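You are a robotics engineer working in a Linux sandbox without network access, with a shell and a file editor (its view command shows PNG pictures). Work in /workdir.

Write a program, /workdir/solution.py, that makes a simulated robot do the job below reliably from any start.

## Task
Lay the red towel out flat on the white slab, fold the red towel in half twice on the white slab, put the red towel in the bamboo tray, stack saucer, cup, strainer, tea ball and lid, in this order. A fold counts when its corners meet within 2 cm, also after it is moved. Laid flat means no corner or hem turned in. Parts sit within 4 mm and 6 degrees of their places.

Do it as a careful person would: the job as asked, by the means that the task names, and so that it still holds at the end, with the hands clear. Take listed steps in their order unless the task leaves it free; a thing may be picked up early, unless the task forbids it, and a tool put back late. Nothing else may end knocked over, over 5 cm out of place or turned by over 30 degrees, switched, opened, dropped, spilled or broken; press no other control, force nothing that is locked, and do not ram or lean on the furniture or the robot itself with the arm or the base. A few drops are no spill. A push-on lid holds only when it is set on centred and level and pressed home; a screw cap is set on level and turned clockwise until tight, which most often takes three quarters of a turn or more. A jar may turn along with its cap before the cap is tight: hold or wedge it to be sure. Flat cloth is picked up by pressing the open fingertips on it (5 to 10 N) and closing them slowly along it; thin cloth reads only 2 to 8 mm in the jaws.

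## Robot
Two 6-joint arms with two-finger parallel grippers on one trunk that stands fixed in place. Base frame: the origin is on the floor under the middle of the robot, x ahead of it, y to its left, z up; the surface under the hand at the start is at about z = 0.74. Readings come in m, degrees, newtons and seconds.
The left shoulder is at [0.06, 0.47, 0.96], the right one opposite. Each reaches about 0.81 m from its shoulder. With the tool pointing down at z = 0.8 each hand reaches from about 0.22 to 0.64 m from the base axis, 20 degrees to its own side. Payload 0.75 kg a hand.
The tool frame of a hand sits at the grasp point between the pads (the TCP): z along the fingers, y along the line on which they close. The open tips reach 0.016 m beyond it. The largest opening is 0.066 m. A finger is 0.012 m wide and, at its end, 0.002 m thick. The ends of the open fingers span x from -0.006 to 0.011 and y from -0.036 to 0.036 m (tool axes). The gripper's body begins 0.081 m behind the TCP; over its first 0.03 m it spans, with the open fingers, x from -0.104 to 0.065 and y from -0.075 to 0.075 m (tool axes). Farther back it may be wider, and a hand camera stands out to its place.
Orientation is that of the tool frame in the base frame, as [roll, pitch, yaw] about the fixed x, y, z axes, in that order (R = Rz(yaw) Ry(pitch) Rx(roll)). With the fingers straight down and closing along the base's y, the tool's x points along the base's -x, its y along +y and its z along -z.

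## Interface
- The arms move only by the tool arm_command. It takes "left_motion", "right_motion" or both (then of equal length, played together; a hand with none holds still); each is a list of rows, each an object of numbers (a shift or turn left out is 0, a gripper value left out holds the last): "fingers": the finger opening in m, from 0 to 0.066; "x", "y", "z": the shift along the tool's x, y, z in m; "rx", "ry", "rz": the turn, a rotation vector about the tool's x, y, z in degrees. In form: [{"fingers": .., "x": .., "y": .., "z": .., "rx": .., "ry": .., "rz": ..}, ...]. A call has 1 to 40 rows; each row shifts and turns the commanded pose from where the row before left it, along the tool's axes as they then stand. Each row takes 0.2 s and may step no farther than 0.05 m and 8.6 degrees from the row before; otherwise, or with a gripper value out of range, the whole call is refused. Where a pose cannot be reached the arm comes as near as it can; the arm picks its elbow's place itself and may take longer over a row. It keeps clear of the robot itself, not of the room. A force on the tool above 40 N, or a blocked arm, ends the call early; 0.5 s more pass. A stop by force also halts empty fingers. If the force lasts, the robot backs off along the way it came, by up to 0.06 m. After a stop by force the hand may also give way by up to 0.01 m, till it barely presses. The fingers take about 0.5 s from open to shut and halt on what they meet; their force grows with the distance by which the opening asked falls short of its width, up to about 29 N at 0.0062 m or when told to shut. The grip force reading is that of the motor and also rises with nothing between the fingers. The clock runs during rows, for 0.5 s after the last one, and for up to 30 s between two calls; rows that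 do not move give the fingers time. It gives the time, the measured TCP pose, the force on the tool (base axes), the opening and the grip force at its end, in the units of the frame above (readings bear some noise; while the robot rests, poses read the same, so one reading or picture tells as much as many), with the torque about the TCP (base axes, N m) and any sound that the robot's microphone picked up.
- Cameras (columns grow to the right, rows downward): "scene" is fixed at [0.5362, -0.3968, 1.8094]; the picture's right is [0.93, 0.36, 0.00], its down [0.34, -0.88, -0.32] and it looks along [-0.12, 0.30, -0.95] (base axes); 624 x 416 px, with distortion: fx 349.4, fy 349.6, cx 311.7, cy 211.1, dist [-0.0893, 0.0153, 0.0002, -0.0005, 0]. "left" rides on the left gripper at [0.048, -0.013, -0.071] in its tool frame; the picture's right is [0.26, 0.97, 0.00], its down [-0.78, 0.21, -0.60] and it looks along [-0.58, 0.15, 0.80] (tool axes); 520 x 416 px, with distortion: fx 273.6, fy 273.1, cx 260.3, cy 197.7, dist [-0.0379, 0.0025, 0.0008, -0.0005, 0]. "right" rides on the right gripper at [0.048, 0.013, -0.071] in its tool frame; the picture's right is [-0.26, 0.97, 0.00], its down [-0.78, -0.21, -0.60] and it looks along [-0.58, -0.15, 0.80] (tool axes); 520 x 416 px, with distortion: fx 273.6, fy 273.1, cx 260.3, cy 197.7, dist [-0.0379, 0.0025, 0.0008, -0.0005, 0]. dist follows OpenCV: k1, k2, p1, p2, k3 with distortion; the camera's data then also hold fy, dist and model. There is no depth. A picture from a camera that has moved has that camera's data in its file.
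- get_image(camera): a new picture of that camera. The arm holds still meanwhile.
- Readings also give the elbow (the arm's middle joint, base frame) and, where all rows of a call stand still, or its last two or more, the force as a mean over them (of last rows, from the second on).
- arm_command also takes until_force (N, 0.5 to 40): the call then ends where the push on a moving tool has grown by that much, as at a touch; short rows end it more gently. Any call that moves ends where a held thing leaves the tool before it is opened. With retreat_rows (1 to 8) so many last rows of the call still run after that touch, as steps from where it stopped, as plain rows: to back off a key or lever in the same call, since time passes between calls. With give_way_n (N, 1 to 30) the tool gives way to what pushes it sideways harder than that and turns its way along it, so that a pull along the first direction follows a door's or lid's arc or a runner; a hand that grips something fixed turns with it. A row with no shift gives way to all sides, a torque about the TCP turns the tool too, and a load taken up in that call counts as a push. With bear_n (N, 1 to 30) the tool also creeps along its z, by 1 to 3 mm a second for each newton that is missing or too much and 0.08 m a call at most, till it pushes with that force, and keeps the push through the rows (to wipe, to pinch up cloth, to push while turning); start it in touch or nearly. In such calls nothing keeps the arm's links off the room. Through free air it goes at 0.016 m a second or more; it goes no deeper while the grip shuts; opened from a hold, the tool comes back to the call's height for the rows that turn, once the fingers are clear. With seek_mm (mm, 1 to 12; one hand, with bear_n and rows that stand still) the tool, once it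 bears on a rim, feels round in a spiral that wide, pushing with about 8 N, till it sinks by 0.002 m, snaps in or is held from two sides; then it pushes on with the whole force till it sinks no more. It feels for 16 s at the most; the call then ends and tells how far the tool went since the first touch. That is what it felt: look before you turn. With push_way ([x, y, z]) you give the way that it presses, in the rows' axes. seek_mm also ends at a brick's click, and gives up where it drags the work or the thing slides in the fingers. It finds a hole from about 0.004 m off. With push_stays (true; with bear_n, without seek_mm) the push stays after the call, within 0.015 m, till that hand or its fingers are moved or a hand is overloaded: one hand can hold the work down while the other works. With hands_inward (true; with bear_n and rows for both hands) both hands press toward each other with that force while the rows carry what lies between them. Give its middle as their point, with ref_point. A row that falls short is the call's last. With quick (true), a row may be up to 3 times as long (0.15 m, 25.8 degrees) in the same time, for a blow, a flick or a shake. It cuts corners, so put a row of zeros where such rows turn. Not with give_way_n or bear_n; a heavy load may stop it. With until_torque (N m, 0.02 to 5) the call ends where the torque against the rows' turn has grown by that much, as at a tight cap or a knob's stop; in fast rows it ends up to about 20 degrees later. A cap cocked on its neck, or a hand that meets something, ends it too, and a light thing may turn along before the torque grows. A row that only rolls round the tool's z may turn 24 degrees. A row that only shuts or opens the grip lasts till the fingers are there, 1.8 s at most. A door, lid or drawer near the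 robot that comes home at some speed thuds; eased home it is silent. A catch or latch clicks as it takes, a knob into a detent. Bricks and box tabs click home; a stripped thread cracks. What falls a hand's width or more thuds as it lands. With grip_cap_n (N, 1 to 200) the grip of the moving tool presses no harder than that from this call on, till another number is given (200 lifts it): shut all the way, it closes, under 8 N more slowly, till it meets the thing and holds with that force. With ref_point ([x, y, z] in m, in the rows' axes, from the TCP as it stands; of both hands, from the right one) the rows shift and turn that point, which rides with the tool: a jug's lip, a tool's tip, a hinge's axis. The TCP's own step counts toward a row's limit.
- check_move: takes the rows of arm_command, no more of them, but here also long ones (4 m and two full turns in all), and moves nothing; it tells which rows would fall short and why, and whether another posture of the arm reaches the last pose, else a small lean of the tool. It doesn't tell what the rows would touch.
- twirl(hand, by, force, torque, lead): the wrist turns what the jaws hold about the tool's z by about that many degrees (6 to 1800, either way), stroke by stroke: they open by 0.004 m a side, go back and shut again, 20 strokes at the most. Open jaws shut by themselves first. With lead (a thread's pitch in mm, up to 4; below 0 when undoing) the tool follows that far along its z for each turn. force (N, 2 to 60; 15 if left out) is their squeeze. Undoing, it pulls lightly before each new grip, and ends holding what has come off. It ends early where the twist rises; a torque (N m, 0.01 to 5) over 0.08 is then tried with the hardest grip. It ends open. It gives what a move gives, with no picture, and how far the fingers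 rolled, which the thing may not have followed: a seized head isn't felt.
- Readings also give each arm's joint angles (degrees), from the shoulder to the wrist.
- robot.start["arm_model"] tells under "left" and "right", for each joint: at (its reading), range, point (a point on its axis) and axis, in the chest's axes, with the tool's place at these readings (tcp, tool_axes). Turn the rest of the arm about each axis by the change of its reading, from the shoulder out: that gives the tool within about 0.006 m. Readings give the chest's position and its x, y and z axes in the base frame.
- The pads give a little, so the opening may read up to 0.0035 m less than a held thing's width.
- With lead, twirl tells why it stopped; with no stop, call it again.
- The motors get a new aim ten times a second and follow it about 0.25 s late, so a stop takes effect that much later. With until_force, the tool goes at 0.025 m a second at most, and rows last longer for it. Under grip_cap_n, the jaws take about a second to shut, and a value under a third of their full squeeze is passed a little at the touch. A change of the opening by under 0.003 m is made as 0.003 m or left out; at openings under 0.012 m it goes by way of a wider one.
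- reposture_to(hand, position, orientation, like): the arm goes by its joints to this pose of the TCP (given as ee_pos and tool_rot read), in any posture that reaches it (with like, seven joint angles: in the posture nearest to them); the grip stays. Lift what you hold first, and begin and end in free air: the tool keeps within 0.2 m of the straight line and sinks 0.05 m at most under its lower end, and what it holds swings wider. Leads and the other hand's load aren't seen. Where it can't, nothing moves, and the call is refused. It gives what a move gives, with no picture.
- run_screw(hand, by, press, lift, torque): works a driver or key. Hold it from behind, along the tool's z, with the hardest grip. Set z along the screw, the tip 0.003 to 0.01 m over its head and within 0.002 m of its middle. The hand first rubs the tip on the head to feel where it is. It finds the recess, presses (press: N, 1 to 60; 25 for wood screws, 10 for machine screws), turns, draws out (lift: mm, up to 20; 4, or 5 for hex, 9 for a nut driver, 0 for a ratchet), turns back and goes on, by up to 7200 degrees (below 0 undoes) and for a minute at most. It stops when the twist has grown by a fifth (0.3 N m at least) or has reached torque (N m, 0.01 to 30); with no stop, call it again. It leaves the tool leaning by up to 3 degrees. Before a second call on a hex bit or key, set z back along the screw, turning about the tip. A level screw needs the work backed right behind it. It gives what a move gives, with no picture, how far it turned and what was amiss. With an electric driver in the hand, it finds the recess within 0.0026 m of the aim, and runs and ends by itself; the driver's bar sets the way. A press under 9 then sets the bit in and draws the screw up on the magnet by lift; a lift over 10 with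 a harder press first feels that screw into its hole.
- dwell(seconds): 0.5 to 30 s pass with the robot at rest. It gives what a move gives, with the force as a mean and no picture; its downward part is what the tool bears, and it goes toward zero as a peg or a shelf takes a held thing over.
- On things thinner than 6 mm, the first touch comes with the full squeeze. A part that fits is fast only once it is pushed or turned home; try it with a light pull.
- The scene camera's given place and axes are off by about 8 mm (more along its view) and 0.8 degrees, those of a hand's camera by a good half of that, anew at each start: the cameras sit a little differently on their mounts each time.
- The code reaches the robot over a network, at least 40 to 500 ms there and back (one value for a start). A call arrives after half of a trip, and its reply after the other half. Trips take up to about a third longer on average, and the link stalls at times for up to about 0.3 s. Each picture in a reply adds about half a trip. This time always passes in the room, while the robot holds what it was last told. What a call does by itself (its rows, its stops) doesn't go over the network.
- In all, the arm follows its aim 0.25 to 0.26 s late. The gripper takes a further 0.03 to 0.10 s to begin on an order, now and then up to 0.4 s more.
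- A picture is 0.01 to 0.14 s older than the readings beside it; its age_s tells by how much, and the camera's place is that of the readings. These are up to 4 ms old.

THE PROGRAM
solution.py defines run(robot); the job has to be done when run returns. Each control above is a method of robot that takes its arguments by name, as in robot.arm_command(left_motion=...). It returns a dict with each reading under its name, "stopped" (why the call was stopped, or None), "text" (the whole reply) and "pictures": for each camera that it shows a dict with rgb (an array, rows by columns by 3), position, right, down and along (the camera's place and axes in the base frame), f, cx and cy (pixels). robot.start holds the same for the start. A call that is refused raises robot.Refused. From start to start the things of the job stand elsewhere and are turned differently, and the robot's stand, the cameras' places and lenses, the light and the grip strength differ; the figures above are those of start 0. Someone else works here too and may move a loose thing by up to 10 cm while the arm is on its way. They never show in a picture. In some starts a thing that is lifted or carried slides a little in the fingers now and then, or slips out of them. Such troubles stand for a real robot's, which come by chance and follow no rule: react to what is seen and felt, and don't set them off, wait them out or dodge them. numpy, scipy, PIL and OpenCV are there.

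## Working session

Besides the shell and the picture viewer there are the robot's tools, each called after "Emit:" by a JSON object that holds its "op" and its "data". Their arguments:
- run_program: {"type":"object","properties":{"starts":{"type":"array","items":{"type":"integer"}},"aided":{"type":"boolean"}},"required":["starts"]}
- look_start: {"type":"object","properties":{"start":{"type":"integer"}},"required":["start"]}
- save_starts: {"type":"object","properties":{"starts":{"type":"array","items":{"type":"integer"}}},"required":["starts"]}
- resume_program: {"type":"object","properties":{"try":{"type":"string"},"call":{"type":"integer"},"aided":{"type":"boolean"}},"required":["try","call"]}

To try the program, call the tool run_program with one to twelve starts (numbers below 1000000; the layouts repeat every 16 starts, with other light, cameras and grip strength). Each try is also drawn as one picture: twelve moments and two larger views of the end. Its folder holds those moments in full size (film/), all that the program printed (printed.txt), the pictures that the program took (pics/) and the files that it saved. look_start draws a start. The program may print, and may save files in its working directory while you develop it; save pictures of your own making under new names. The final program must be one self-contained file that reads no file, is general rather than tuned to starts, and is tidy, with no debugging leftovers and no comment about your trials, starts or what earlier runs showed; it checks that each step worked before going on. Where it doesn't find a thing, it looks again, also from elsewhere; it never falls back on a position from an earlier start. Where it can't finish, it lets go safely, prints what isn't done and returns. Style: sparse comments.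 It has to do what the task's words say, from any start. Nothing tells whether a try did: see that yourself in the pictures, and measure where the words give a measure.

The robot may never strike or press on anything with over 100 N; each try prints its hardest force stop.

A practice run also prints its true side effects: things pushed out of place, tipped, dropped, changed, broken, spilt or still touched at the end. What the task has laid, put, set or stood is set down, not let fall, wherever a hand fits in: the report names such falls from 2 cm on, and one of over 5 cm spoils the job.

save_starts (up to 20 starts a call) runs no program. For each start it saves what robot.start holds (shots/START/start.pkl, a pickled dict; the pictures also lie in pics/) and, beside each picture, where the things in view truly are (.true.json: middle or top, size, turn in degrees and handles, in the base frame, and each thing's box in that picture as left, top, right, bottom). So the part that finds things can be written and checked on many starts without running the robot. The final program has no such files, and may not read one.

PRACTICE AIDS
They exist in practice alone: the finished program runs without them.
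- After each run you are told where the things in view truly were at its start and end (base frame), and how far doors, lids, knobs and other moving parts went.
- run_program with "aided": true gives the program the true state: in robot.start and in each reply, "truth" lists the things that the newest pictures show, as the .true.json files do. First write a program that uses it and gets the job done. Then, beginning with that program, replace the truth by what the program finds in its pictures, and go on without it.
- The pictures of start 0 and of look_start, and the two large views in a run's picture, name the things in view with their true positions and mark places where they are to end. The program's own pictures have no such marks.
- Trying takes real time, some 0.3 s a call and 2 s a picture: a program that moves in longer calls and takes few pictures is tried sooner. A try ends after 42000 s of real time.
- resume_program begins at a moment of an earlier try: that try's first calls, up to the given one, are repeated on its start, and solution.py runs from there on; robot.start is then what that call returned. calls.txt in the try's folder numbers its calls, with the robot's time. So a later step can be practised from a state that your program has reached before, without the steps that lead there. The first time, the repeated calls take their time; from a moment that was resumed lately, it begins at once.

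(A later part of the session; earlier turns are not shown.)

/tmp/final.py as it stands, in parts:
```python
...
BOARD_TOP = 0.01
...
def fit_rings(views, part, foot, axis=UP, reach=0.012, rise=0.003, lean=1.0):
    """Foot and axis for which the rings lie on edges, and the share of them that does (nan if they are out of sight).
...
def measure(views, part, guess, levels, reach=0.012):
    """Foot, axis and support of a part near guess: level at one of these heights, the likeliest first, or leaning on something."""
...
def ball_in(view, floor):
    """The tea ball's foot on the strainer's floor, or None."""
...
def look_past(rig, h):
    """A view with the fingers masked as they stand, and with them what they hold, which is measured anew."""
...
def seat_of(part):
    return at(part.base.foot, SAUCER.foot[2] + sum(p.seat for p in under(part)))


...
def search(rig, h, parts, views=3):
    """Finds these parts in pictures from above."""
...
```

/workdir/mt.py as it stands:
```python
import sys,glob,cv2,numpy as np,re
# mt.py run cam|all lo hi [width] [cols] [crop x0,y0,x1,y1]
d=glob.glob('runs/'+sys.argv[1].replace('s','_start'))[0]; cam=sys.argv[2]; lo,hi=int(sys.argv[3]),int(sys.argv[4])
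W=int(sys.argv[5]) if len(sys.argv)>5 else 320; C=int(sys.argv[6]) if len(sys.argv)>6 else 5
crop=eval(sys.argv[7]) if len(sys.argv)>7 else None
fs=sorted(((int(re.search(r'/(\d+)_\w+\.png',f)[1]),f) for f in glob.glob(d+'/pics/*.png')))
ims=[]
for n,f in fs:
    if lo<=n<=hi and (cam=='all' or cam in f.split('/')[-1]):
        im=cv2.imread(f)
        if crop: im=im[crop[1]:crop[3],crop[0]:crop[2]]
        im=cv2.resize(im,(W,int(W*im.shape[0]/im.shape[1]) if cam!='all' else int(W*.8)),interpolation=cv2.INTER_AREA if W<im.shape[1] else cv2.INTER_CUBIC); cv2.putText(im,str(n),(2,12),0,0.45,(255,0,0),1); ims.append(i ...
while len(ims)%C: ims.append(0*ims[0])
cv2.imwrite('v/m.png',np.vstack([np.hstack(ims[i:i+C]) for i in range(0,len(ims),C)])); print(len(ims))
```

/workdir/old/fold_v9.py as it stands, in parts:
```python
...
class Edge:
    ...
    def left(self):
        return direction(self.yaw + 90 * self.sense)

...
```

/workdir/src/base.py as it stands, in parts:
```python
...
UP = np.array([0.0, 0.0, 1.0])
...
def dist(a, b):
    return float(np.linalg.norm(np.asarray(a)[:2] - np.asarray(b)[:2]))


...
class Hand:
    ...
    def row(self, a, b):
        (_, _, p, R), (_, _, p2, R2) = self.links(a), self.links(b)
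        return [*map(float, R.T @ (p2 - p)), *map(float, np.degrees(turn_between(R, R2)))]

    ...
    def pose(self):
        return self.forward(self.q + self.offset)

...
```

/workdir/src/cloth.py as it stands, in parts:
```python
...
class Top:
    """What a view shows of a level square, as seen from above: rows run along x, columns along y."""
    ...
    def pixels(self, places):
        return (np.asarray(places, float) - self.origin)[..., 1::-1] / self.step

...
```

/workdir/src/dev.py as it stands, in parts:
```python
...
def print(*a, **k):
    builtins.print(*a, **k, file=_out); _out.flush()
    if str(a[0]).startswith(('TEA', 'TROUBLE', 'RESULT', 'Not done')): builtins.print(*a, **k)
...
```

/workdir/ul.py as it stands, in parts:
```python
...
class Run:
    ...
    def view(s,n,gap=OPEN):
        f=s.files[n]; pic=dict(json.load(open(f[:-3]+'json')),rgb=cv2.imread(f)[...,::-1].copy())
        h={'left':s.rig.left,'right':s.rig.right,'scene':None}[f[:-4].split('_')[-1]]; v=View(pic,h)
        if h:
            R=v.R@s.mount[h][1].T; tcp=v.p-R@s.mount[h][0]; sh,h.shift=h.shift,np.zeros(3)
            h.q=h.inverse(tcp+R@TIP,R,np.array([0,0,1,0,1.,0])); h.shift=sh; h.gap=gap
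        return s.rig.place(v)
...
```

```bash
cd /workdir && python3 mt.py 191s220 left 730 2000 200 8; cat src/parts.py
```

```text
64


# ---------------------------------------------------------------- seeing the tea things

BOARD_TOP = 0.01
ROUND = np.array([direction(a) for a in range(0, 360, 6)])


class Part:
    """A round thing. Its rings are (radius, height over the foot, thickness, side on which green lies: 1 inside, -1 outside, 0 any).

    grip is (width, height, how far the fingertips go past it, force); seat is the foot's height over that of the part it stands in."""

    def __init__(self, name, radius, height, rings, grip=None, base=None, seat=0.0):
        self.name, self.radius, self.height, self.rings = name, radius, height, np.array(rings)
        self.grip, self.base, self.seat = grip, base, seat
        self.foot, self.home, self.axis, self.placed = None, None, UP, False


def tea_set():
    saucer = Part('saucer', 0.051, 0.0145, [(0.0504, 0.0145, 0.003, 1), (0.0272, 0.012, 0, 0)])
    cup = Part('cup', 0.031, 0.066, [(0.0273, 0.066, 0, -1), (0.031, 0.066, 0, 0)], (0.062, 0.06, 0.012, 22), saucer, 0.005)
    strainer = Part('strainer', 0.0314, 0.043, [(0.0314, 0.043, 0.002, 0), (0.0231, 0.043, 0, 0)], (0.0628, 0.042, 0.006, 12), cup, 0.0255)
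    ball = Part('tea ball', 0.013, 0.026, [(0.0123, 0.0113, 0, 0)], (0.026, 0.0113, 0.004, 6), strainer, 0.002)
    lid = Part('lid', 0.032, 0.033, [(0.0322, 0.01, 0.003, 0), (0.0083, 0.031, 0, 0)], (0.017, 0.024, 0.007, 22), strainer, 0.036)
    return saucer, cup, strainer, ball, lid


PARTS = SAUCER, CUP, STRAINER, BALL, LID = tea_set()


def greenness(rgb):
    r, g, b = np.moveaxis(rgb, -1, 0)
    return (g - np.maximum(r, b)) / (g + 0.1)


def likeness(top, part):
    """How much the surroundings of each point look like this part from above, and how much of them is seen."""
    def mean(image, inner, outer):
        r = np.hypot(*np.mgrid[-32:33, -32:33]) * top.step
        kernel = ((r >= inner) & (r <= outer)).astype(np.float32)
        total, area = (cv2.filter2D((m * top.seen).astype(np.float32), -1, kernel / kernel.sum(), borderType=cv2.BORDER_CONSTANT) for m in (image, 1))
        return np.maximum(total, 0) / np.maximum(area, 0.2)

    rgb = cv2.GaussianBlur(top.rgb, (0, 0), 0.6)
    green, light = np.clip(greenness(rgb) / 0.1, 0, 1), rgb.max(2)
    grey = np.clip((0.25 - np.ptp(rgb, axis=2) / (light + 0.05)) / 0.1, 0, 1)
    slopes = [cv2.Sobel(np.log(rgb + 0.1), -1, *k) for k in ((1, 0), (0, 1))]
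    edge = np.clip(np.sqrt(np.sum(np.square(slopes), (0, 3))) / 1.2, 0, 1)
    r = part.radius
    if part is CUP:
        score = mean(green, 0.027, 0.031) * mean((1 - green) * np.clip(light / 0.4, 0, 1), 0, 0.024)
    elif part is STRAINER:
        score = mean(grey, 0, r - 0.002) * mean(edge, r - 0.002, r + 0.002) * (1 - 0.8 * mean(edge, r + 0.007, r + 0.012)) * mean(edge, 0.012, 0.025) ** 0.5
    elif part is BALL:
        brown = np.clip(((rgb[..., 0] - rgb[..., 2]) / (light + 0.05) - 0.12) / 0.12, 0, 1) * (1 - green)
        score = mean(brown, 0, r - 0.002) * mean(edge, r - 0.002, r + 0.002) ** 0.5 * (1 - mean(np.clip(light / 0.8, 0, 1), r + 0.003, r + 0.012)) \
            * (1 - 0.7 * mean(brown, r + 0.003, r + 0.012))
    else:
        score = mean(green, 0, r - 0.002) - mean(green, r + 0.003, r + 0.01)
    return score, mean(1, 0, r) * cv2.blur(top.seen.astype(np.float32), (int(2 * r / top.step),) * 2) ** 2


def spot(views, part, centre, feet, taken=(), half=0.3):
    """The likeliest place of this part's foot, clear of the taken (place, radius), and its score."""
    best = (None, 0.0)
    for z in feet:
        tops = [Top(v, at(centre, z + part.rings[0, 1]), half, 0.002) for v in views]
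        scores, weights = np.array([likeness(top, part) for top in tops]).swapaxes(0, 1)
        score = (scores * weights).sum(0) / (weights.sum(0) + 0.1)
        places = tops[0].places(np.stack(np.meshgrid(*[np.arange(len(score))] * 2), -1))
        for p, r in taken:
            score[np.linalg.norm(places[..., :2] - p[:2], axis=2) < 0.8 * (r + part.radius)] = 0
        if score.max() > best[1]:
            best = (at(places.reshape(-1, 3)[score.argmax()], z), float(score.max()))
    return best


def upright(axis):
    """The least turn that takes z to axis."""
    normal = np.cross(UP, axis)
    return turned(unit(normal) * np.arctan2(np.linalg.norm(normal), axis[2]))


def ring_pixels(view, part, foot, axis, wider=0.0):
    """Where the rings show, for one foot or many."""
    toward = view.p - np.reshape(foot, (-1, 3)).mean(0)
    if part is BALL:
        return view.pixels((foot + part.rings[0, 1] * UP)[..., None, :] + (part.rings[0, 0] + wider) * ROUND @ upright(unit(toward - part.rings[0, 1] * UP)).T)
    out = ROUND @ upright(axis).T
    points = [(r + wider) * out + (z - thick * (out @ toward > r))[:, None] * axis for r, z, thick, _ in part.rings]
    return view.pixels(foot[..., None, :] + np.concatenate(points))


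def fit_rings(views, part, foot, axis=UP, reach=0.012, rise=0.003, lean=1.0):
    """Foot and axis for which the rings lie on edges, and the share of them that does (nan if they are out of sight).

    reach, rise and lean (degrees) tell how far off the first guess may be."""
    kinds = np.repeat(part.rings[:, 3], 60)

    def pose(z):
        return foot + z[:3] * [reach, reach, rise], turned(upright(axis) @ [*z[3:] * np.radians(lean), 0]) @ axis

    def strength(image, pixels, normals):
        step = sample(image, pixels - normals) - sample(image, pixels + normals)
        return np.where(kinds, np.maximum(2 * kinds * step[..., 3], 0), np.linalg.norm(step[..., :3], axis=-1))

    def normals_at(view, z):
        pixels = ring_pixels(view, part, *pose(z))
        along = (np.roll(pixels.reshape(-1, 60, 2), 1, 1) - np.roll(pixels.reshape(-1, 60, 2), -1, 1)).reshape(-1, 2)
        normals = along[:, ::-1] * [1, -1] / (np.linalg.norm(along, axis=1)[:, None] + 1e-9)
        return pixels, normals * np.sign(np.sum(normals * (ring_pixels(view, part, *pose(z), 0.001) - pixels), 1))[:, None]

    def shown(view, pixels):
        return view.within(pixels, 3) & (sample(view.clear, pixels) > 0)

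    images = []
    for view in views:
        rgb = cv2.GaussianBlur(view.rgb.astype(np.float32), (0, 0), 1.2) / view.white
        images.append(np.dstack([np.log(rgb + 0.1), greenness(rgb)]))
    pixel = min(np.linalg.norm(foot + part.height * UP - v.p) / v.f for v in views)
    steps = np.linspace(-1, 1, 2 * int(reach / pixel / 2) + 3)
    grid = np.array([(x, y, 0) for x in steps for y in steps])
    votes = np.zeros(len(grid))
    for view, image in zip(views, images):
        pixels = ring_pixels(view, part, foot + grid * reach, axis)
        votes += (np.sqrt(np.minimum(strength(image, pixels, 2 * normals_at(view, np.zeros(5))[1]), 0.8)) * shown(view, pixels)).sum(1)
    z = np.r_[grid[votes.argmax()], 0, 0]
    for gate in (8, 5, 4) if part is BALL else (8, 5, 3, 2):
        found = []
        for view, image in zip(views, images):
            pixels, normals = normals_at(view, z)
            offsets = np.arange(-gate, gate + 0.1, 0.5)
            profile = strength(image, pixels + offsets[:, None, None] * normals, normals)
            k = np.clip(np.argmax(profile * (1 - 0.4 * (offsets[:, None] / gate) ** 2), 0), 1, len(offsets) - 2)
            before, peak, after = (profile[k + d, np.arange(len(k))] for d in (-1, 0, 1))
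            shift = np.clip(0.5 * (before - after) / np.minimum(before - 2 * peak + after, -1e-6), -2, 2)
            edges = pixels + (offsets[k] + 0.5 * shift)[:, None] * normals
            seen = shown(view, pixels + gate * normals) & shown(view, pixels - gate * normals)
            found.append((view, edges, normals, seen, seen & (peak > 0.05) & (np.abs(shift) < 2)))

        def misses(z):
            return np.concatenate([np.sum((ring_pixels(view, part, *pose(z)) - edges) * normals, 1)[keep] for view, edges, normals, _, keep in found])

        if sum(f[3][:60].sum() for f in found) < 12:
            return foot, axis, np.nan
        if not any(f[4].any() for f in found):
            return foot, axis, 0.0
        z = robust_fit(misses, z, max(gate / 3, 1.0), 3)
    on = [keep & (np.abs(np.sum((ring_pixels(view, part, *pose(z)) - edges) * normals, 1)) < 0.65 * gate) for view, edges, normals, _, keep in found]
    seen = np.sum([f[3] for f in found], 0).reshape(-1, 60).sum(1)
    weights = np.array([3, 1])[:len(seen)]
    return *pose(z), float(np.sum(on, 0).reshape(-1, 60).sum(1) @ weights / (seen @ weights))


def measure(views, part, guess, levels, reach=0.012):
    """Foot, axis and support of a part near guess: level at one of these heights, the likeliest first, or leaning on something."""
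    fits = [(*fit[:2], fit[2] - 0.04 * (k > 0)) for k, z in enumerate(levels) for fit in [fit_rings(views, part, at(guess, z), UP, reach, 0.0004, 0.4)]]
    if part is not BALL and not part.placed and not any(fit[2] > (0.85 if part is LID else 0.7) for fit in fits):
        axes = [UP] + [turned(0.3 * direction(a)) @ UP for a in range(0, 360, 60)]
        fits += [(*fit[:2], fit[2] - 0.1) for axis in axes for fit in [fit_rings(views, part, guess + 0.003 * UP, axis, reach, 0.005, 8.0)]]
    return max(fits, key=lambda fit: np.nan_to_num(fit[2]))


def on_board(view, foot):
    top = Top(view, foot, 0.035, 0.002)
    r, _, b = np.moveaxis(top.rgb, -1, 0)
    ring = foot + np.concatenate([0.022 * ROUND, 0.03 * ROUND])
    return top.value((r < 0.6) & (r - b < 0.2 * r + 0.01) & top.seen, ring).sum() > 0.4 * top.value(top.seen, ring).sum()


def ball_in(view, floor):
    """The tea ball's foot on the strainer's floor, or None."""
    top = Top(view, floor + BALL.rings[0, 1] * UP, 0.025, 0.0005)
    r, _, b = np.moveaxis(cv2.GaussianBlur(top.rgb, (0, 0), 1.5), -1, 0)
    brown = (r - b) / (r + 0.05)
    if top.value(brown, floor + 0.003 * ROUND).mean() < 0.065:
        return None
    spots = floor + np.concatenate([k * ROUND for k in np.arange(0, 0.008, 0.0005)])
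    inner, outer = (top.value(brown, spots[:, None] + k * ROUND) for k in (0.012, 0.0145))
    return spots[np.argmax(np.sqrt(np.maximum(inner - outer, 0)).mean(1))]
```

View /workdir/v/m.png

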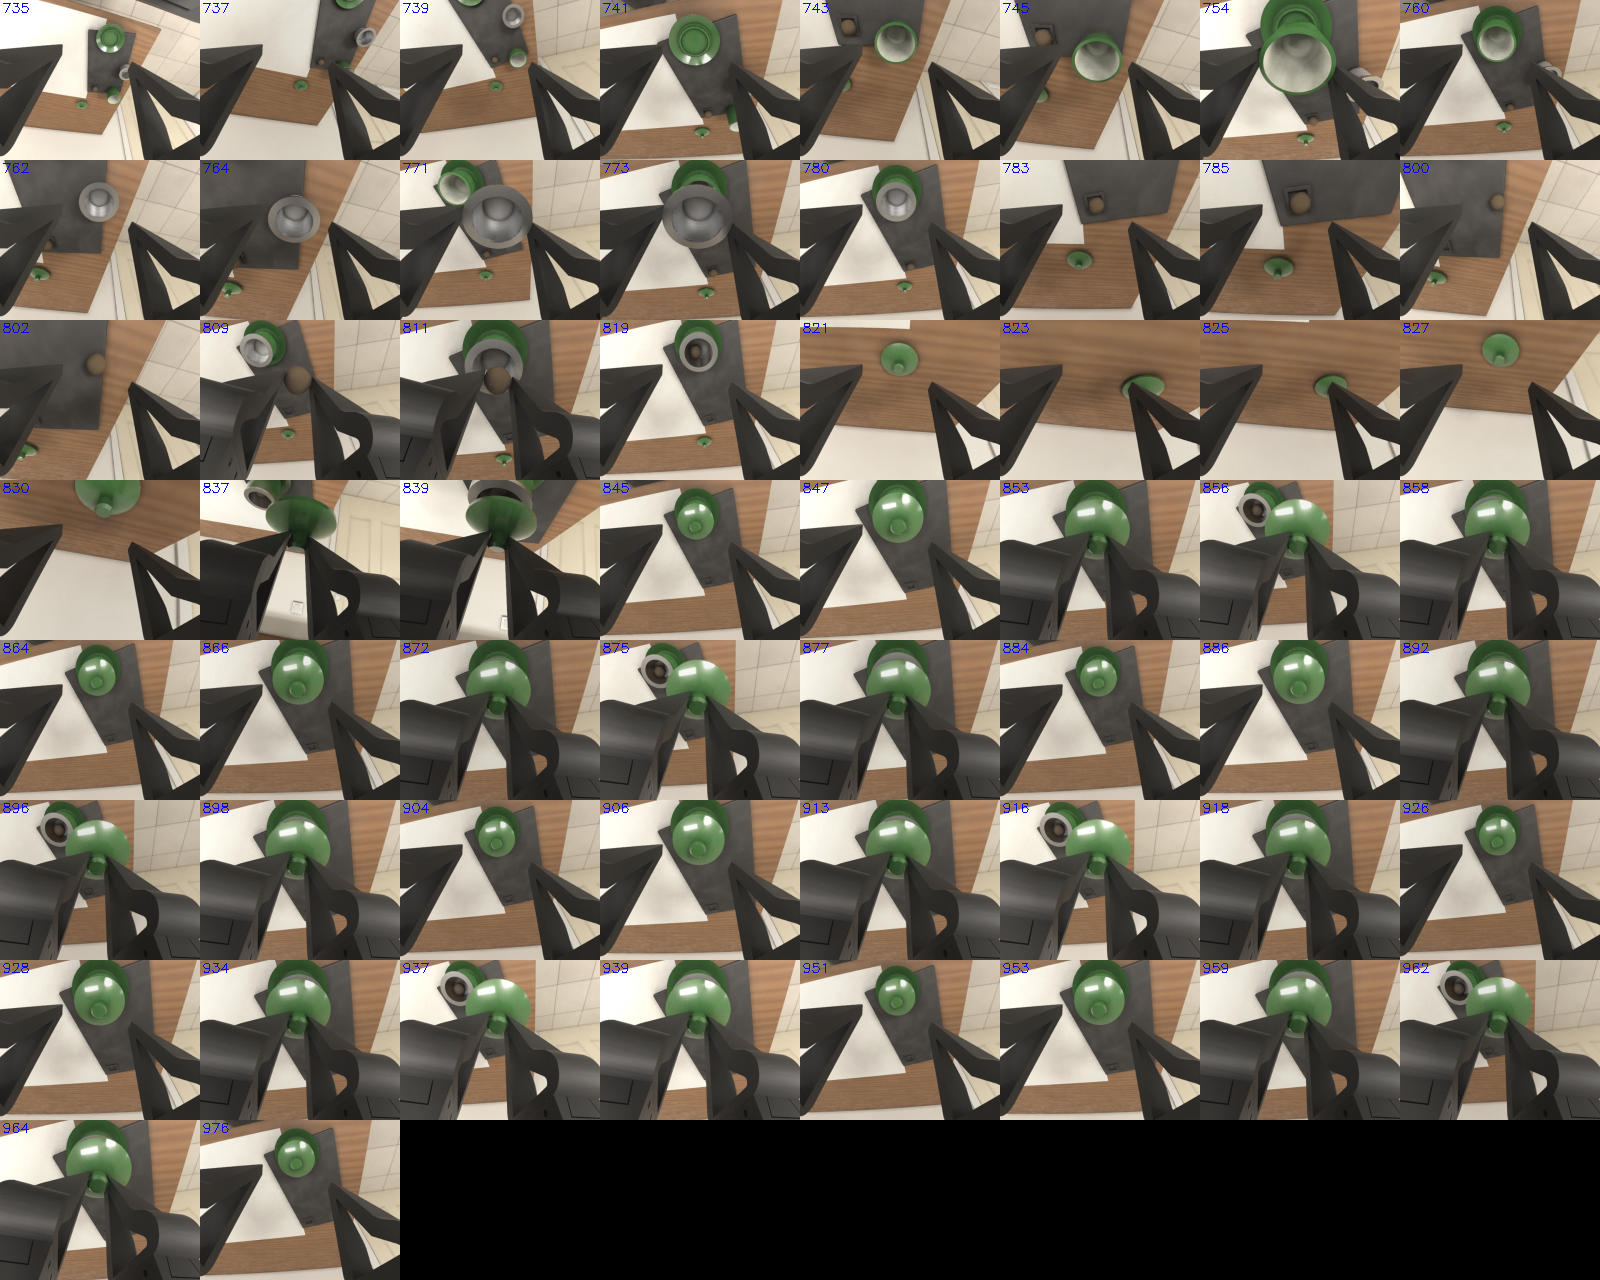

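```bash
cd /workdir && cat > w4.py <<'E'
from ul import *
r=Run('191s220'); z=r.rig.table+BOARD_TOP
S=measure([r.view(741)],SAUCER,np.array([.303,.358,z]),[z]); print('saucer',S); SAUCER.foot=S[0]
c=measure([r.view(760)],CUP,seat_of(CUP),[seat_of(CUP)[2]]); print('cup',c, fit_rings([r.view(760)], SAUCER, SAUCER.foot, UP, 0.005, 0.0004, 0.4)); CUP.foot=c[0]
c=measure([r.view(780)],STRAINER,seat_of(STRAINER),[seat_of(STRAINER)[2]]); print('strainer',c); STRAINER.foot=c[0]
for n in (819,856,875,896,916,937,962): print(n,fit_rings([r.view(n)],STRAINER,STRAINER.foot,UP,0.012,0.0004,0.4))
for n in (845,864,884,904,926,951,976):
    print(n,measure([r.view(n)],LID,seat_of(LID),[seat_of(LID)[2]]),fit_rings([r.view(n)],LID,seat_of(LID),UP,0.012,0.0004,0.4)[::2])
E
python3 w4.py; for s in 212 213 214 215 216 217 218 219 220 221 222 223; do python3 - <<E
import glob,re
fs=sorted((int(re.search(r'/(\d+)_\w+\.png',f)[1]),f) for f in glob.glob('runs/191_start$s/pics/*.png'))
k=max(n for n,f in fs if 'left' not in f); print($s,k,sum(n>k for n,f in fs))
E
done
```

```text
saucer (array([0.3057, 0.3601, 0.7496]), array([-0.0027,  0.0025,  1.    ]), 0.8625)
cup (array([0.3063, 0.3603, 0.7548]), array([0.0037, 0.0005, 1.    ]), 0.9875) (array([0.3066, 0.3602, 0.7493]), array([-0.0005,  0.0004,  1.    ]), 0.49166666666666664)
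strainer (array([0.3062, 0.3602, 0.7806]), array([-0.0006,  0.0015,  1.    ]), 0.9166666666666666)
819 (array([0.3066, 0.3608, 0.7806]), array([0.0012, 0.0001, 1.    ]), 0.9708333333333333)
856 (array([0.3046, 0.36  , 0.7803]), array([ 0.0007, -0.0044,  1.    ]), 0.725)
875 (array([0.304 , 0.3617, 0.7803]), array([ 0.0021, -0.0056,  1.    ]), 0.693069306930693)
896 (array([0.3043, 0.3622, 0.7803]), array([ 0.0017, -0.0041,  1.    ]), 0.7836538461538461)
916 (array([0.3033, 0.3615, 0.7801]), array([ 0.001 , -0.0077,  1.    ]), 0.7804878048780488)
937 (array([0.303 , 0.3621, 0.7802]), array([ 0.002 , -0.0046,  1.    ]), 0.8009259259259259)
962 (array([0.3018, 0.3618, 0.7801]), array([ 0.0008, -0.0067,  1.    ]), 0.8082191780821918)
845 (array([0.3062, 0.3603, 0.8159]), array([-0.0127, -0.0027,  0.9999]), 0.8625) (array([0.3062, 0.3603, 0.8159]), 0.8625)
864 (array([0.3037, 0.3595, 0.816 ]), array([-0.0136, -0.0023,  0.9999]), 0.8625) (array([0.3037, 0.3595, 0.816 ]), 0.8625)
884 (array([0.3041, 0.3621, 0.816 ]), array([-0.013 , -0.0011,  0.9999]), 0.8416666666666667) (array([0.3041, 0.3621, 0.816 ]), 0.8416666666666667)
904 (array([0.3054, 0.3607, 0.8154]), array([-0.0313,  0.0106,  0.9995]), 0.8291666666666667) (array([0.3049, 0.3607, 0.816 ]), 0.8208333333333333)
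926 (array([0.3038, 0.3608, 0.8158]), array([-0.0114, -0.0027,  0.9999]), 0.8916666666666667) (array([0.3038, 0.3608, 0.8158]), 0.8916666666666667)
951 (array([0.3032, 0.3605, 0.816 ]), array([-0.0123, -0.0035,  0.9999]), 0.8666666666666667) (array([0.3032, 0.3605, 0.816 ]), 0.8666666666666667)
976 (array([0.3027, 0.3611, 0.8147]), array([-0.0313,  0.0369,  0.9988]), 0.875) (array([0.302 , 0.3613, 0.816 ]), 0.85)
212 273 28
213 1587 25
214 1233 28
215 470 25
216 401 28
217 1535 25
218 509 25
219 1502 25
220 732 58
221 1100 32
222 485 25
223 1454 25
```

```bash
cd /workdir && cat > w5.py <<'E'
from ul import *
r=Run('191s220'); rig=r.rig; h=rig.left
SAUCER.foot=np.array([0.3057,0.3601,0.7496]); CUP.foot=np.array([0.3063,0.3603,0.7548]); STRAINER.foot=np.array([0.3062,0.3602,0.7806]); STRAINER.placed=True
for n,m in ((837,845),(856,864),(875,884),(896,904),(916,926),(937,951),(962,976)):
    v=r.view(n,0.016); tip,R=h.pose; h.load=(LID,R.T@(-0.024*UP)-[0,0,0.007],R.T@UP); rig.look=lambda *a:v
    f=measure([look_past(rig,h)],STRAINER,STRAINER.foot,[seat_of(STRAINER)[2]]); print(n,f)
    if dist(f[0],STRAINER.foot)>0.003: STRAINER.foot=f[0]
    h.load=None; v=r.view(m); v=look_past(rig,h)
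    for dz in (-0.001,0,0.001):
        f=measure([v],LID,seat_of(LID)+dz*UP,[seat_of(LID)[2]+dz]); print('   lid',((f[0]-seat_of(LID))*1000).round(1),round(np.degrees(np.arccos(f[1][2])),1),round(f[2],2))
E
python3 w5.py
cat > w6.py <<'E'
from ul import *
from multiprocessing import Pool
A=eval(sys.argv[2])
def one(s):
    r=Run('%ss%d'%(sys.argv[1],s)); x,y,z=A[s]; ns=sorted(r.files)[::-1]
    for n in ns[5:45]:
        if 'left' not in r.files[n]: break
        v=r.view(n); f=fit_rings([v],STRAINER,np.array([x,y,z-0.0527]),UP,0.008,0.0004,0.4)
        if f[2]>0.8 and dist(r.rig.left.tip-r.rig.left.pose[1]@[0,0,-0.085],f[0])<0.012:
            b=ball_in(v,f[0]+0.002*UP); t=Top(v,f[0]+0.0133*UP,0.04,0.0004); im=np.clip((t.rgb**0.6)*260,0,255).astype(np.uint8)[...,::-1].copy()
            if b is not None: cv2.circle(im,tuple(map(int,t.pixels(b))),32,(0,0,255),1)
            cv2.putText(im,str(s),(2,12),0,0.45,(255,0,0),1)
            return s,n,None if b is None else round(dist(b,f[0])*1000,1),im
    return s,None,None,np.zeros((200,200,3),np.uint8)
with Pool(2) as P: O=P.map(one,A)
print([o[:3] for o in O]); ims=[o[3] for o in O]
while len(ims)%6: ims.append(0*ims[0])
cv2.imwrite('v/m.png',np.vstack([np.hstack(ims[i:i+6]) for i in range(0,len(ims),6)]))
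E
export OMP_NUM_THREADS=1 OPENBLAS_NUM_THREADS=1; python3 w6.py 191 "{212:(.303,.361,.833),213:(.369,.243,.833),214:(.327,.243,.833),215:(.681,.281,.823),216:(.424,.22,.833),217:(.303,.279,.833),218:(.295,.253,.833),219:(.38,.343,.833),220:(.303,.358,.833),221:(.346,.307,.833),222:(.309,.285,.833),223:(.392,.293,.833)}"; grep -h "^   ball" runs/1[678]*/mine.txt | tail -45
```

```text
837 (array([0.3069, 0.3618, 0.7801]), array([0.0044, 0.0022, 1.    ]), 0.8023952095808383)
   lid [ 0.3  0.  -0.9] 0.8 0.88
   lid [ 0.1  0.1 -0.2] 0.8 0.86
   lid [-0.3  0.2  0.6] 0.7 0.84
856 (array([0.3047, 0.3598, 0.78  ]), array([ 0.0006, -0.0026,  1.    ]), 0.8686868686868687)
   lid [-2.2 -0.8 -0.8] 0.9 0.89
   lid [-2.5 -0.7 -0.1] 0.8 0.86
   lid [-1.9 -0.9 -1.3] 2.8 0.88
875 (array([0.3041, 0.3615, 0.7799]), array([ 0.0016, -0.0041,  1.    ]), 0.8756756756756757)
   lid [-1.9  1.9 -0.8] 0.8 0.88
   lid [-2.1  1.9 -0.1] 0.8 0.87
   lid [-2.4  1.9  0.6] 0.7 0.85
896 (array([0.3045, 0.3621, 0.78  ]), array([ 0.0006, -0.0024,  1.    ]), 0.917098445595855)
   lid [-1.   0.5 -0.8] 0.7 0.89
   lid [-0.6  0.4 -1.5] 2.7 0.86
   lid [-1.5  0.6  0.6] 0.5 0.86
916 (array([0.3034, 0.3614, 0.7799]), array([ 0.0009, -0.0046,  1.    ]), 0.9226804123711341)
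   lid [-2.2  0.6 -0.9] 0.8 0.86
   lid [-2.4  0.6 -0.3] 0.7 0.89
   lid [-1.8  0.5 -1.4] 2.4 0.84
937 (array([0.3032, 0.3619, 0.7799]), array([ 0.0009, -0.0024,  1.    ]), 0.9470899470899471)
   lid [ 0.2 -1.5 -0.8] 0.8 0.89
   lid [-0.  -1.4 -0.1] 0.7 0.87
   lid [-0.3 -1.4  0.6] 0.6 0.84
962 (array([0.3021, 0.3617, 0.7799]), array([ 0.0009, -0.0039,  1.    ]), 0.9481865284974094)
   lid [-1.  -0.7 -0.8] 0.8 0.87
   lid [-1.2 -0.6 -0.1] 0.8 0.85
   lid [-0.8 -0.7 -0.7] 1.9 0.83
[(212, 381, 7.5), (213, 1674, 2.0), (214, 1328, 1.0), (215, 569, 7.5), (216, 508, 1.0), (217, 1626, 7.5), (218, 596, 3.0), (219, 1597, 0.5), (220, 819, 7.5), (221, None, None), (222, 592, 1.0), (223, 1544, 3.0)]
   ball [ 0.9 -0.4  0. ] T[-0.9 -0.7  0.1] t25
   ball [-0.5  2.4  0. ] T[0.6 1.1 0.7] t25
   ball [-0.5 -0.1  0. ] T[ 0.8 -0.1  1. ] t32
   ball [-0.5 -0.9  0. ] T[ 0.5 -0.7 -0.1] t25
   ball [ 0.7 -1.3  0. ] T[ 0.5 -0.7 -0.4] t25
   ball [-0.4 -0.9  0. ] T[ 0.5  0.1 -0.6] t25
   ball [ 0.6 -0.8  0. ] T[-0.7  0.7  0.4] t32
   ball [-1.   4.9  0. ] T[0.5 1.6 3.6] t25
   ball [-0.3 -1.   0. ] T[0.  0.1 0.4] t25
   ball [ 1.7 -1.   0. ] T[-0.7 -0.5 -0. ] t25
   ball [ 0.3 -1.   0. ] T[1.6 0.1 0.5] t25
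   ball [ 1.  -1.7  0. ] T[ 0.3 -0.7 -0.5] t25
   ball [ 0.7 -1.3  0. ] T[ 0.1  0.3 -0.1] t25
   ball [-1.3 -0.7  0. ] T[ 1.7 -2.1 -0.3] t34
   ball [0.5 0.1 0. ] T[ 0.7 -0.   0.3] t25
   ball [ 1.5 -2.6  0. ] T[ 0.  -0.6  0.5] t25
   ball [ 0.5 -1.4  0. ] T[-0.5  0.4  0.3] t25
   ball [ 2.4 -0.8  0. ] T[1.  0.4 0.9] t25
   ball [0.2 0.4 0. ] T[0.3 0.8 0.1] t25
   ball [ 1.3 -1.5  0. ] T[ 0.6 -1.5 -0.9] t25
   ball [ 0.9 -1.2  0. ] T[-0.4 -0.3  0.2] t25
   ball [-0.1  1.   0. ] T[ 0.4 -0.9 -1. ] t25
   ball [-3.5  0.4  0. ] T[-1.4  0.5 -0.5] t25
   ball [1.  0.1 0. ] T[-0.1  0.1  2.8] t25
   ball [ 0.3 -1.5  0. ] T[-0.1 -0.9  0.4] t25
   ball [1.2 1.6 0. ] T[ 0.4  0.  -0.7] t25
   ball [0.4 3.5 0. ] T[1.8 0.8 0.6] t25
   ball [2.2 1.2 0. ] T[-0.2  0.9  0.1] t25
   ball [1.  0.1 0. ] T[ 0.1 -0.7 -0.9] t25
   ball [1.3 0.7 0. ] T[-0.4  0.3  4.5] t32
   ball [ 1.  -0.3  0. ] T[ 0.4 -0.4  1.5] t32
   ball [-0.5  2.4  0. ] T[0.8 0.5 0.4] t25
   ball [4. 0. 0.] T[ 3.1  0.1 -0.2] t25
   ball [-0.5 -0.2  0. ] T[-0.1 -0.8  0. ] t25
   ball [1.  0.2 0. ] T[-0.4 -0.2  0.5] t25
   ball [0.7 0.7 0. ] T[ 1.3 -0.4 -0.9] t25
   ball [ 0.  -0.5  0. ] T[-0.8 -0.1 -0.7] t25
   ball [0.  2.5 0. ] T[0.6 0.4 0.9] t25
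   ball [0. 0. 0.] T[-1.3 -1.1 -0.2] t25
   ball [-2.7  1.2  0. ] T[-1.9 -0.1 -0.9] t132
   ball [3.8 5.3 0. ] T[ 0.5  0.1 -0.3] t137
   ball [1. 0. 0.] T[-0.2 -0.6  0.5] t25
   ball [1.1 1.  0. ] T[-0.  -0.8 -0.3] t25
   ball [2.7 1.2 0. ] T[-0.4  0.6  1. ] t25
   ball [ 0.3 -2.5  0. ] T[ 0.3  0.9 -0.1] t25
```

View /workdir/v/m.png

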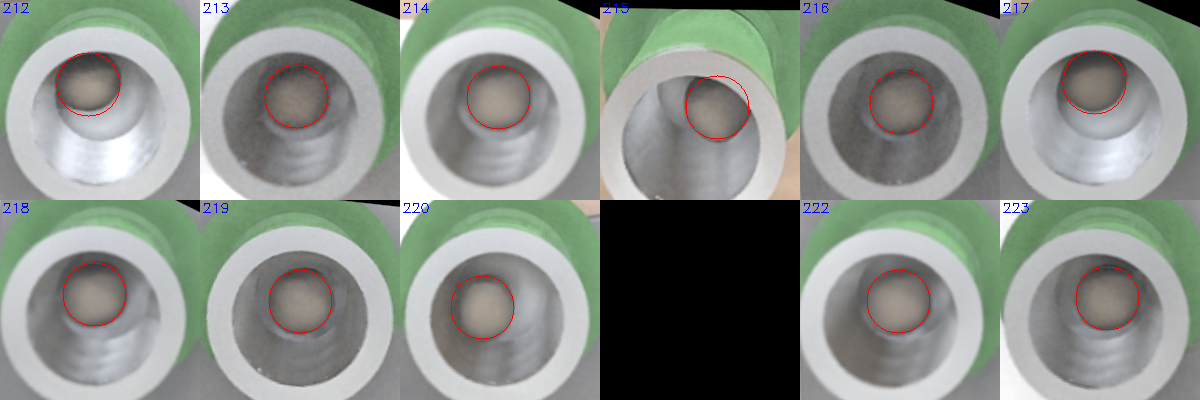

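```bash
cd /workdir && cat > w7.py <<'E'
import glob,re,cv2,numpy as np
B={212:381,215:569,217:1626,220:819,213:1674,214:1328,216:508,219:1597}
rows=[]
for s,b in B.items():
    fs=sorted((int(re.search(r'/(\d+)_\w+\.png',f)[1]),f) for f in glob.glob('runs/191_start%d/pics/*.png'%s))
    fs=[x for x in fs if x[0]<=b][-7:]; print(s,[n for n,f in fs]); row=[]
    for n,f in fs[1:]:
        im=cv2.imread(f)[20:230,150:410].copy(); cv2.putText(im,'%d %d'%(s,n),(2,12),0,0.45,(255,0,0),1); row.append(im)
    rows.append(np.hstack(row))
cv2.imwrite('v/m.png',np.vstack(rows))
E
python3 w7.py; cat src/dev.py | head -120; grep -n "def \|BALL" src/tea_roll.py; cat src/e62.py
```

```text
212 [345, 347, 359, 361, 370, 372, 381]
215 [531, 533, 545, 547, 554, 557, 569]
217 [1590, 1592, 1604, 1606, 1616, 1618, 1626]
220 [783, 785, 800, 802, 809, 811, 819]
213 [1638, 1640, 1652, 1654, 1662, 1664, 1674]
214 [1293, 1295, 1309, 1311, 1318, 1320, 1328]
216 [466, 468, 486, 488, 494, 496, 508]
219 [1555, 1557, 1575, 1577, 1585, 1587, 1597]

import pickle
np.set_printoptions(precision=4, suppress=True, linewidth=200)
LOG, MOVES = [], []
def truth(rig, name='red towel', reply=None):
    for t in (reply or rig.last).get('truth') or []:
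        if t['name'] == name: return t
import sys
_look = Rig.look
def look(self, hand=None, tag=None):
    if tag is None:
        f, names = sys._getframe(1), []
        while f and len(names) < 8:
            if not f.f_code.co_name.startswith('<'): names.append(f.f_code.co_name)
            f = f.f_back
        tag = next(n for n in names if n not in ('overview', 'stand_back', 'hover', 'see_end', 'look_past'))
    else: names = ['']
    v = _look(self, hand); LOG[-1].update(p=v.p, R=v.R, tag=tag, table=self.table)
    if names[0] == 'overview': tell(self, '%s #%d' % (tag, len(LOG) - 1))
    return v
Rig.look = look
def picture(self, cam):
    self.seen = self.robot.get_image(camera=cam); pic = self.seen['pictures'][cam]
    LOG.append(dict(tag='', cam=cam, pic=dict(pic, rgb=cv2.imencode('.jpg', pic['rgb'], [cv2.IMWRITE_JPEG_QUALITY, 93, cv2.IMWRITE_JPEG_SAMPLING_FACTOR, cv2.IMWRITE_JPEG_SAMPLING_FACTOR_444])[1]), truth=self.seen.get('truth'), q={h.name: h.q.copy() for h in self.hands}, gap={h.name: h.gap for h in self.hands}, off={h.name: h.offset.copy() for h in self.hands}, clock=self.last['clock'], call=len(MOVES)))
    return pic
Rig.picture = picture
_send = Rig.send
def send(self, tracks, **o):
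    n = len(next(iter(tracks.values())))
    least = min(space(*(h.balls(*h.forward((tracks[h][k][0] if h in tracks else h.q) + h.offset), (tracks[h][k][1] if h in tracks else None) or h.gap) for h in self.hands)) for k in range(n - 1, -1, -2))
    if least < 0.012: print('!! hands %.0f mm apart' % (least * 1000), self.last['clock'])
    ok = _send(self, tracks, **o)
    MOVES.append({h.name: dict(aim=h.aim.copy(), goal=h.goal[0], order=h.order.copy(), q=h.q.copy(), F=h.force.copy(), gap=h.gap, moved=h in tracks, tip=h.tip) for h in self.hands} | dict(ok=ok, stopped=self.last['stopped'], clock=self.last['clock'], text=self.last['text'], n=len(next(iter(tracks.values()))), o=o))
    if not ok and not o.get('until_force') and 'held thing' not in str(self.last['stopped']): print('!! call not played', self.last['clock'], self.last['stopped'], [l for l in self.last['text'].split('\n') if 'short' in l])
    return ok
Rig.send = send
def state(rig, tag, h=None):
    s = '%-8s t=%.0f ' % (tag, rig.last['clock'])
    for k in ([h] if h else rig.hands):
        s += '%s %s gap %.4f F %s | ' % (k.name[0], k.tip, k.gap, k.force)
    print(s)
def towel(rig, tag, show=True):
    rig.look(None, tag)
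    t = truth(rig, reply=rig.seen)
    if t and show: print('  towel', tag, t['own_corners'], t['lies_open'], t['top_z'], {k: v for k, v in t.items() if k not in ('name', 'centre', 'corners', 'own_corners', 'lies_open', 'top_z', 'box')} or '')
    return t
def save(**extra):
    pickle.dump(dict(pics=LOG, moves=MOVES, **extra), open('log.pkl', 'wb'))

def mine(rig, p):
    s = np.array(truth(rig, 'white slab', rig.start0)['top'])
    return (np.array(p) - s) @ about_z(rig.slab_yaw).T + rig.slab
def corners_now(rig, tag, show=True):
    t = towel(rig, tag, False); c = mine(rig, t['own_corners'])
    if show: print('  towel', tag, (c * 1000).round().astype(int).tolist(), t['lies_open'], t['top_z'])
    return c
def keep(rig):
    return dict(border=rig.border, table=rig.table, slab=rig.slab, slab_yaw=rig.slab_yaw, scene=rig.scene, hands={h.name: (h.offset, h.shift, h.mount, getattr(h, "fingers", None)) for h in rig.hands},
                white={h.name if h else 'scene': w for h, w in rig.white.items()})
def resume(rig, run):
    if len(run) == 3:
        import glob
        key = lambda st: np.round(st['pictures']['scene']['position'] if 'scene' in st.get('pictures', {}) else rig.robot.get_image(camera='scene')['pictures']['scene']['position'], 4).tolist()
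        me = key({})
        run = next(d.split('/')[-2] for d in glob.glob(f'/workdir/runs/{run}_start*/log.pkl') if key(pickle.load(open(d, 'rb'))['start0']) == me)
    S = pickle.load(open(f'/workdir/runs/{run}/log.pkl', 'rb'))
    rig.start0 = S.get('start0', S['start']); S = S['state']
    rig.table, rig.slab, rig.slab_yaw, rig.scene = S['table'], S['slab'], S['slab_yaw'], S['scene']
    rig.white = {None: S['white']['scene']}; rig.border = S.get('border') or rig.slab[1] + 0.24
    for h in rig.hands:
        h.offset, h.shift, h.mount, h.fingers = S['hands'][h.name]; rig.white[h] = S['white'][h.name]

def run(robot):
    dog = threading.Timer(float(open('/workdir/dog.txt').read()), lambda: (save(start=robot.start, start0=rig.start0, state=keep(rig)), os._exit(3))); dog.daemon = True; dog.start()
    rig = Rig(robot); rig.start0 = robot.start
    try: job(rig)
    except Trouble as e: print('TROUBLE', e)
    finally: save(start=robot.start, start0=rig.start0, state=keep(rig))

def variant():
    lines = open('/workdir/variant.txt').read().strip().split('\n')
    open('/workdir/variant.txt', 'w').write('\n'.join(lines[1:]) + '\n')
    print('VARIANT', lines[0]); return eval(lines[0])
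def spreadof(rig, tag):
    t = towel(rig, tag, False); c = mine(rig, t['own_corners'])
    d = max(dist(a, b) for a in c for b in c)
    print('  %s spread %.0f' % (tag, d * 1000), ((c - at(c.mean(0), rig.table)) * 1000).round().astype(int).tolist(), 'at', c.mean(0)[:2].round(3), t['lies_open'], t['top_z'])
    return c, mine(rig, t['corners'])
def press_open(rig, hands, to=0.064, force=3):
    down = {h: h.aim for h in hands}
    rig.send({h: [(h.pushing(-force * UP), o) for o in np.linspace(0, to, int(to / 0.008) + 1)] for h in hands}, free=False)
    for h in hands: h.aim = down[h]
    rig.go({h: (h.goal[0] + 0.05 * UP,) for h in hands}, step=0.015)
def audit(rig, path, gap=0.01):
    L, R = rig.hands
    print('  audit', [('' if all(h.reaches(*p[h][:2], 1) for h in p) else 'X', round(space(*(h.balls(*p[h][:2], gap) for h in rig.hands)) * 1000),
          round(min((b[0][:, 2] - b[1])[:14].min() - rig.table for b in (h.balls(*p[h][:2], gap) for h in rig.hands)) * 1000)) for p in path])
    return path
def true_tray(rig):
    rig.look(None, 'tray'); t = truth(rig, 'towel tray', rig.seen)
    return at(mine(rig, t['top']), rig.table), wrap(t['yaw'] + 90 + np.degrees(rig.slab_yaw), 180)
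def off_truth(rig, part, foot, axis):
    t = truth(rig, {'saucer': 'green saucer', 'cup': 'green tea cup', 'strainer': 'tea strainer', 'tea ball': 'pressed tea ball', 'lid': 'green cup lid'}[part.name], rig.seen)
    return '' if not t else 'T%s t%d' % (((foot + axis * part.height / 2 - mine(rig, t['centre'])) * 1000).round(1), t['tilt'])
def tea_report(rig):
    T = {t['name']: t for d in LOG for t in d['truth'] or []}
    c = [np.array(T[n]['centre']) for n in ('green saucer', 'green tea cup', 'tea strainer', 'pressed tea ball', 'green cup lid')]
    print('TEA', [('%.1f' % (dist(c[a], c[b]) * 1000), '%.0f' % ((c[a][2] - c[b][2]) * 1000)) for a, b in ((1, 0), (2, 1), (3, 2), (4, 2))], rig.last['clock'])
import builtins, io
_out = open('mine.txt', 'w')
def print(*a, **k):
    builtins.print(*a, **k, file=_out); _out.flush()
    if str(a[0]).startswith(('TEA', 'TROUBLE', 'RESULT', 'Not done')): builtins.print(*a, **k)
def tell(rig, tag):
    t = truth(rig, reply=rig.seen)
    if t: print('  [%s t=%.0f]' % (tag, rig.last['clock']), ((mine(rig, t['own_corners']) - rig.table * UP) * 1000).round().astype(int).tolist(), 'open', t['lies_open'], 'top', t['top_z'])
    return t

def from_corner(rig, p):
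    t = truth(rig, reply=rig.seen)
9:def hide(view, points):
16:def look_past(rig, h, tag=''):
26:        if part is not BALL:
37:def room(rig, h, tip, R, gap, but):
49:def under(part):
53:def seat_of(part):
57:def gripping(part, foot, axis, yaw, tilt):
62:def opening(part):
66:def plan_grip(rig, h, part):
68:    def best_yaw(foot, axis, tilt, but):
87:def stacked(part, within):
91:def seated(part, within):
95:def has(h, part):
99:def move(rig, h, path, **options):
110:def travel(rig, h, tip, R):
121:def likeliest(rig, views, part, centre, half, in_turn=True):
132:def search(rig, h, parts, views=3):
140:    for part in sorted(parts, key=[SAUCER, CUP, LID, STRAINER, BALL].index):
144:def inspect(rig, h, part, R=None):
147:        inside = part is BALL and stacked(part, 0.02)
173:def locate(rig, h, part, R=None):
183:def pick(rig, h, part):
199:    rig.settle([h], 0.0015, 5, 0.001 if part is BALL else 0.002)
208:    pad = R.T @ (foot + part.grip[1] * part.axis - tip) * [part is not BALL, 0, 1]
215:def holding(h, target, yaw):
222:def place(rig, h, yaw, bias):
227:    def over(height):
249:    tip[2] = {BALL: rim - 0.009, STRAINER: rim + 0.002 + 0.006 * abs(R[2, 0])}.get(part, tip[2])
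254:    rig.fingers([h], min(OPEN, part.grip[0] + (0.003 if part is BALL else 0.012)))
259:def centre_ball(rig, h):
262:        off = at(BALL.foot - seat_of(BALL), 0)
265:        crown = seat_of(BALL) + (BALL.height - 0.0035) * UP
277:        rig.look(h, 'rolled'); print('   roll', a[0].round(1), a[1], ((h.tip - h.goal[0]) * 1000).round(1), h.force, off_truth(rig, BALL, seat_of(BALL), UP))
279:        rig.look(h, 'turned'); print('   turn', ((h.tip - h.goal[0]) * 1000).round(1), h.force, off_truth(rig, BALL, seat_of(BALL), UP))
281:        locate(rig, h, BALL)
284:def stack(rig):
299:            if seated(part, {CUP: 0.0016 if k < 3 else 0.0033, BALL: 0.012}.get(part, 0.004)):
310:        if part is BALL:

LIMIT, HARD, TEA = 650, 1100, 750
class Stop(BaseException): pass
_sb = stand_back
def stand_back(rig, *a):
    if rig.last['clock'] > HARD and not a: raise Stop
    return _sb(rig, *a)
_stack = stack
def stack(rig):
    if rig.last['clock'] < TEA or CUP.home is not None: _stack(rig)
_run = run
def run(robot):
    global RIG
    dog = threading.Timer(8000, lambda: (save(start=robot.start, start0=rig.start0, state=keep(rig)), os._exit(3))); dog.daemon = True; dog.start()
    rig = RIG = Rig(robot); rig.start0 = robot.start
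    try:
        _run(robot); rig.look(None, 'end')
        if robot.start.get('truth') and LID.placed: tea_report(rig)
    except Stop: print('STOP')
    finally: save(start=robot.start, start0=rig.start0, state=keep(rig))
```

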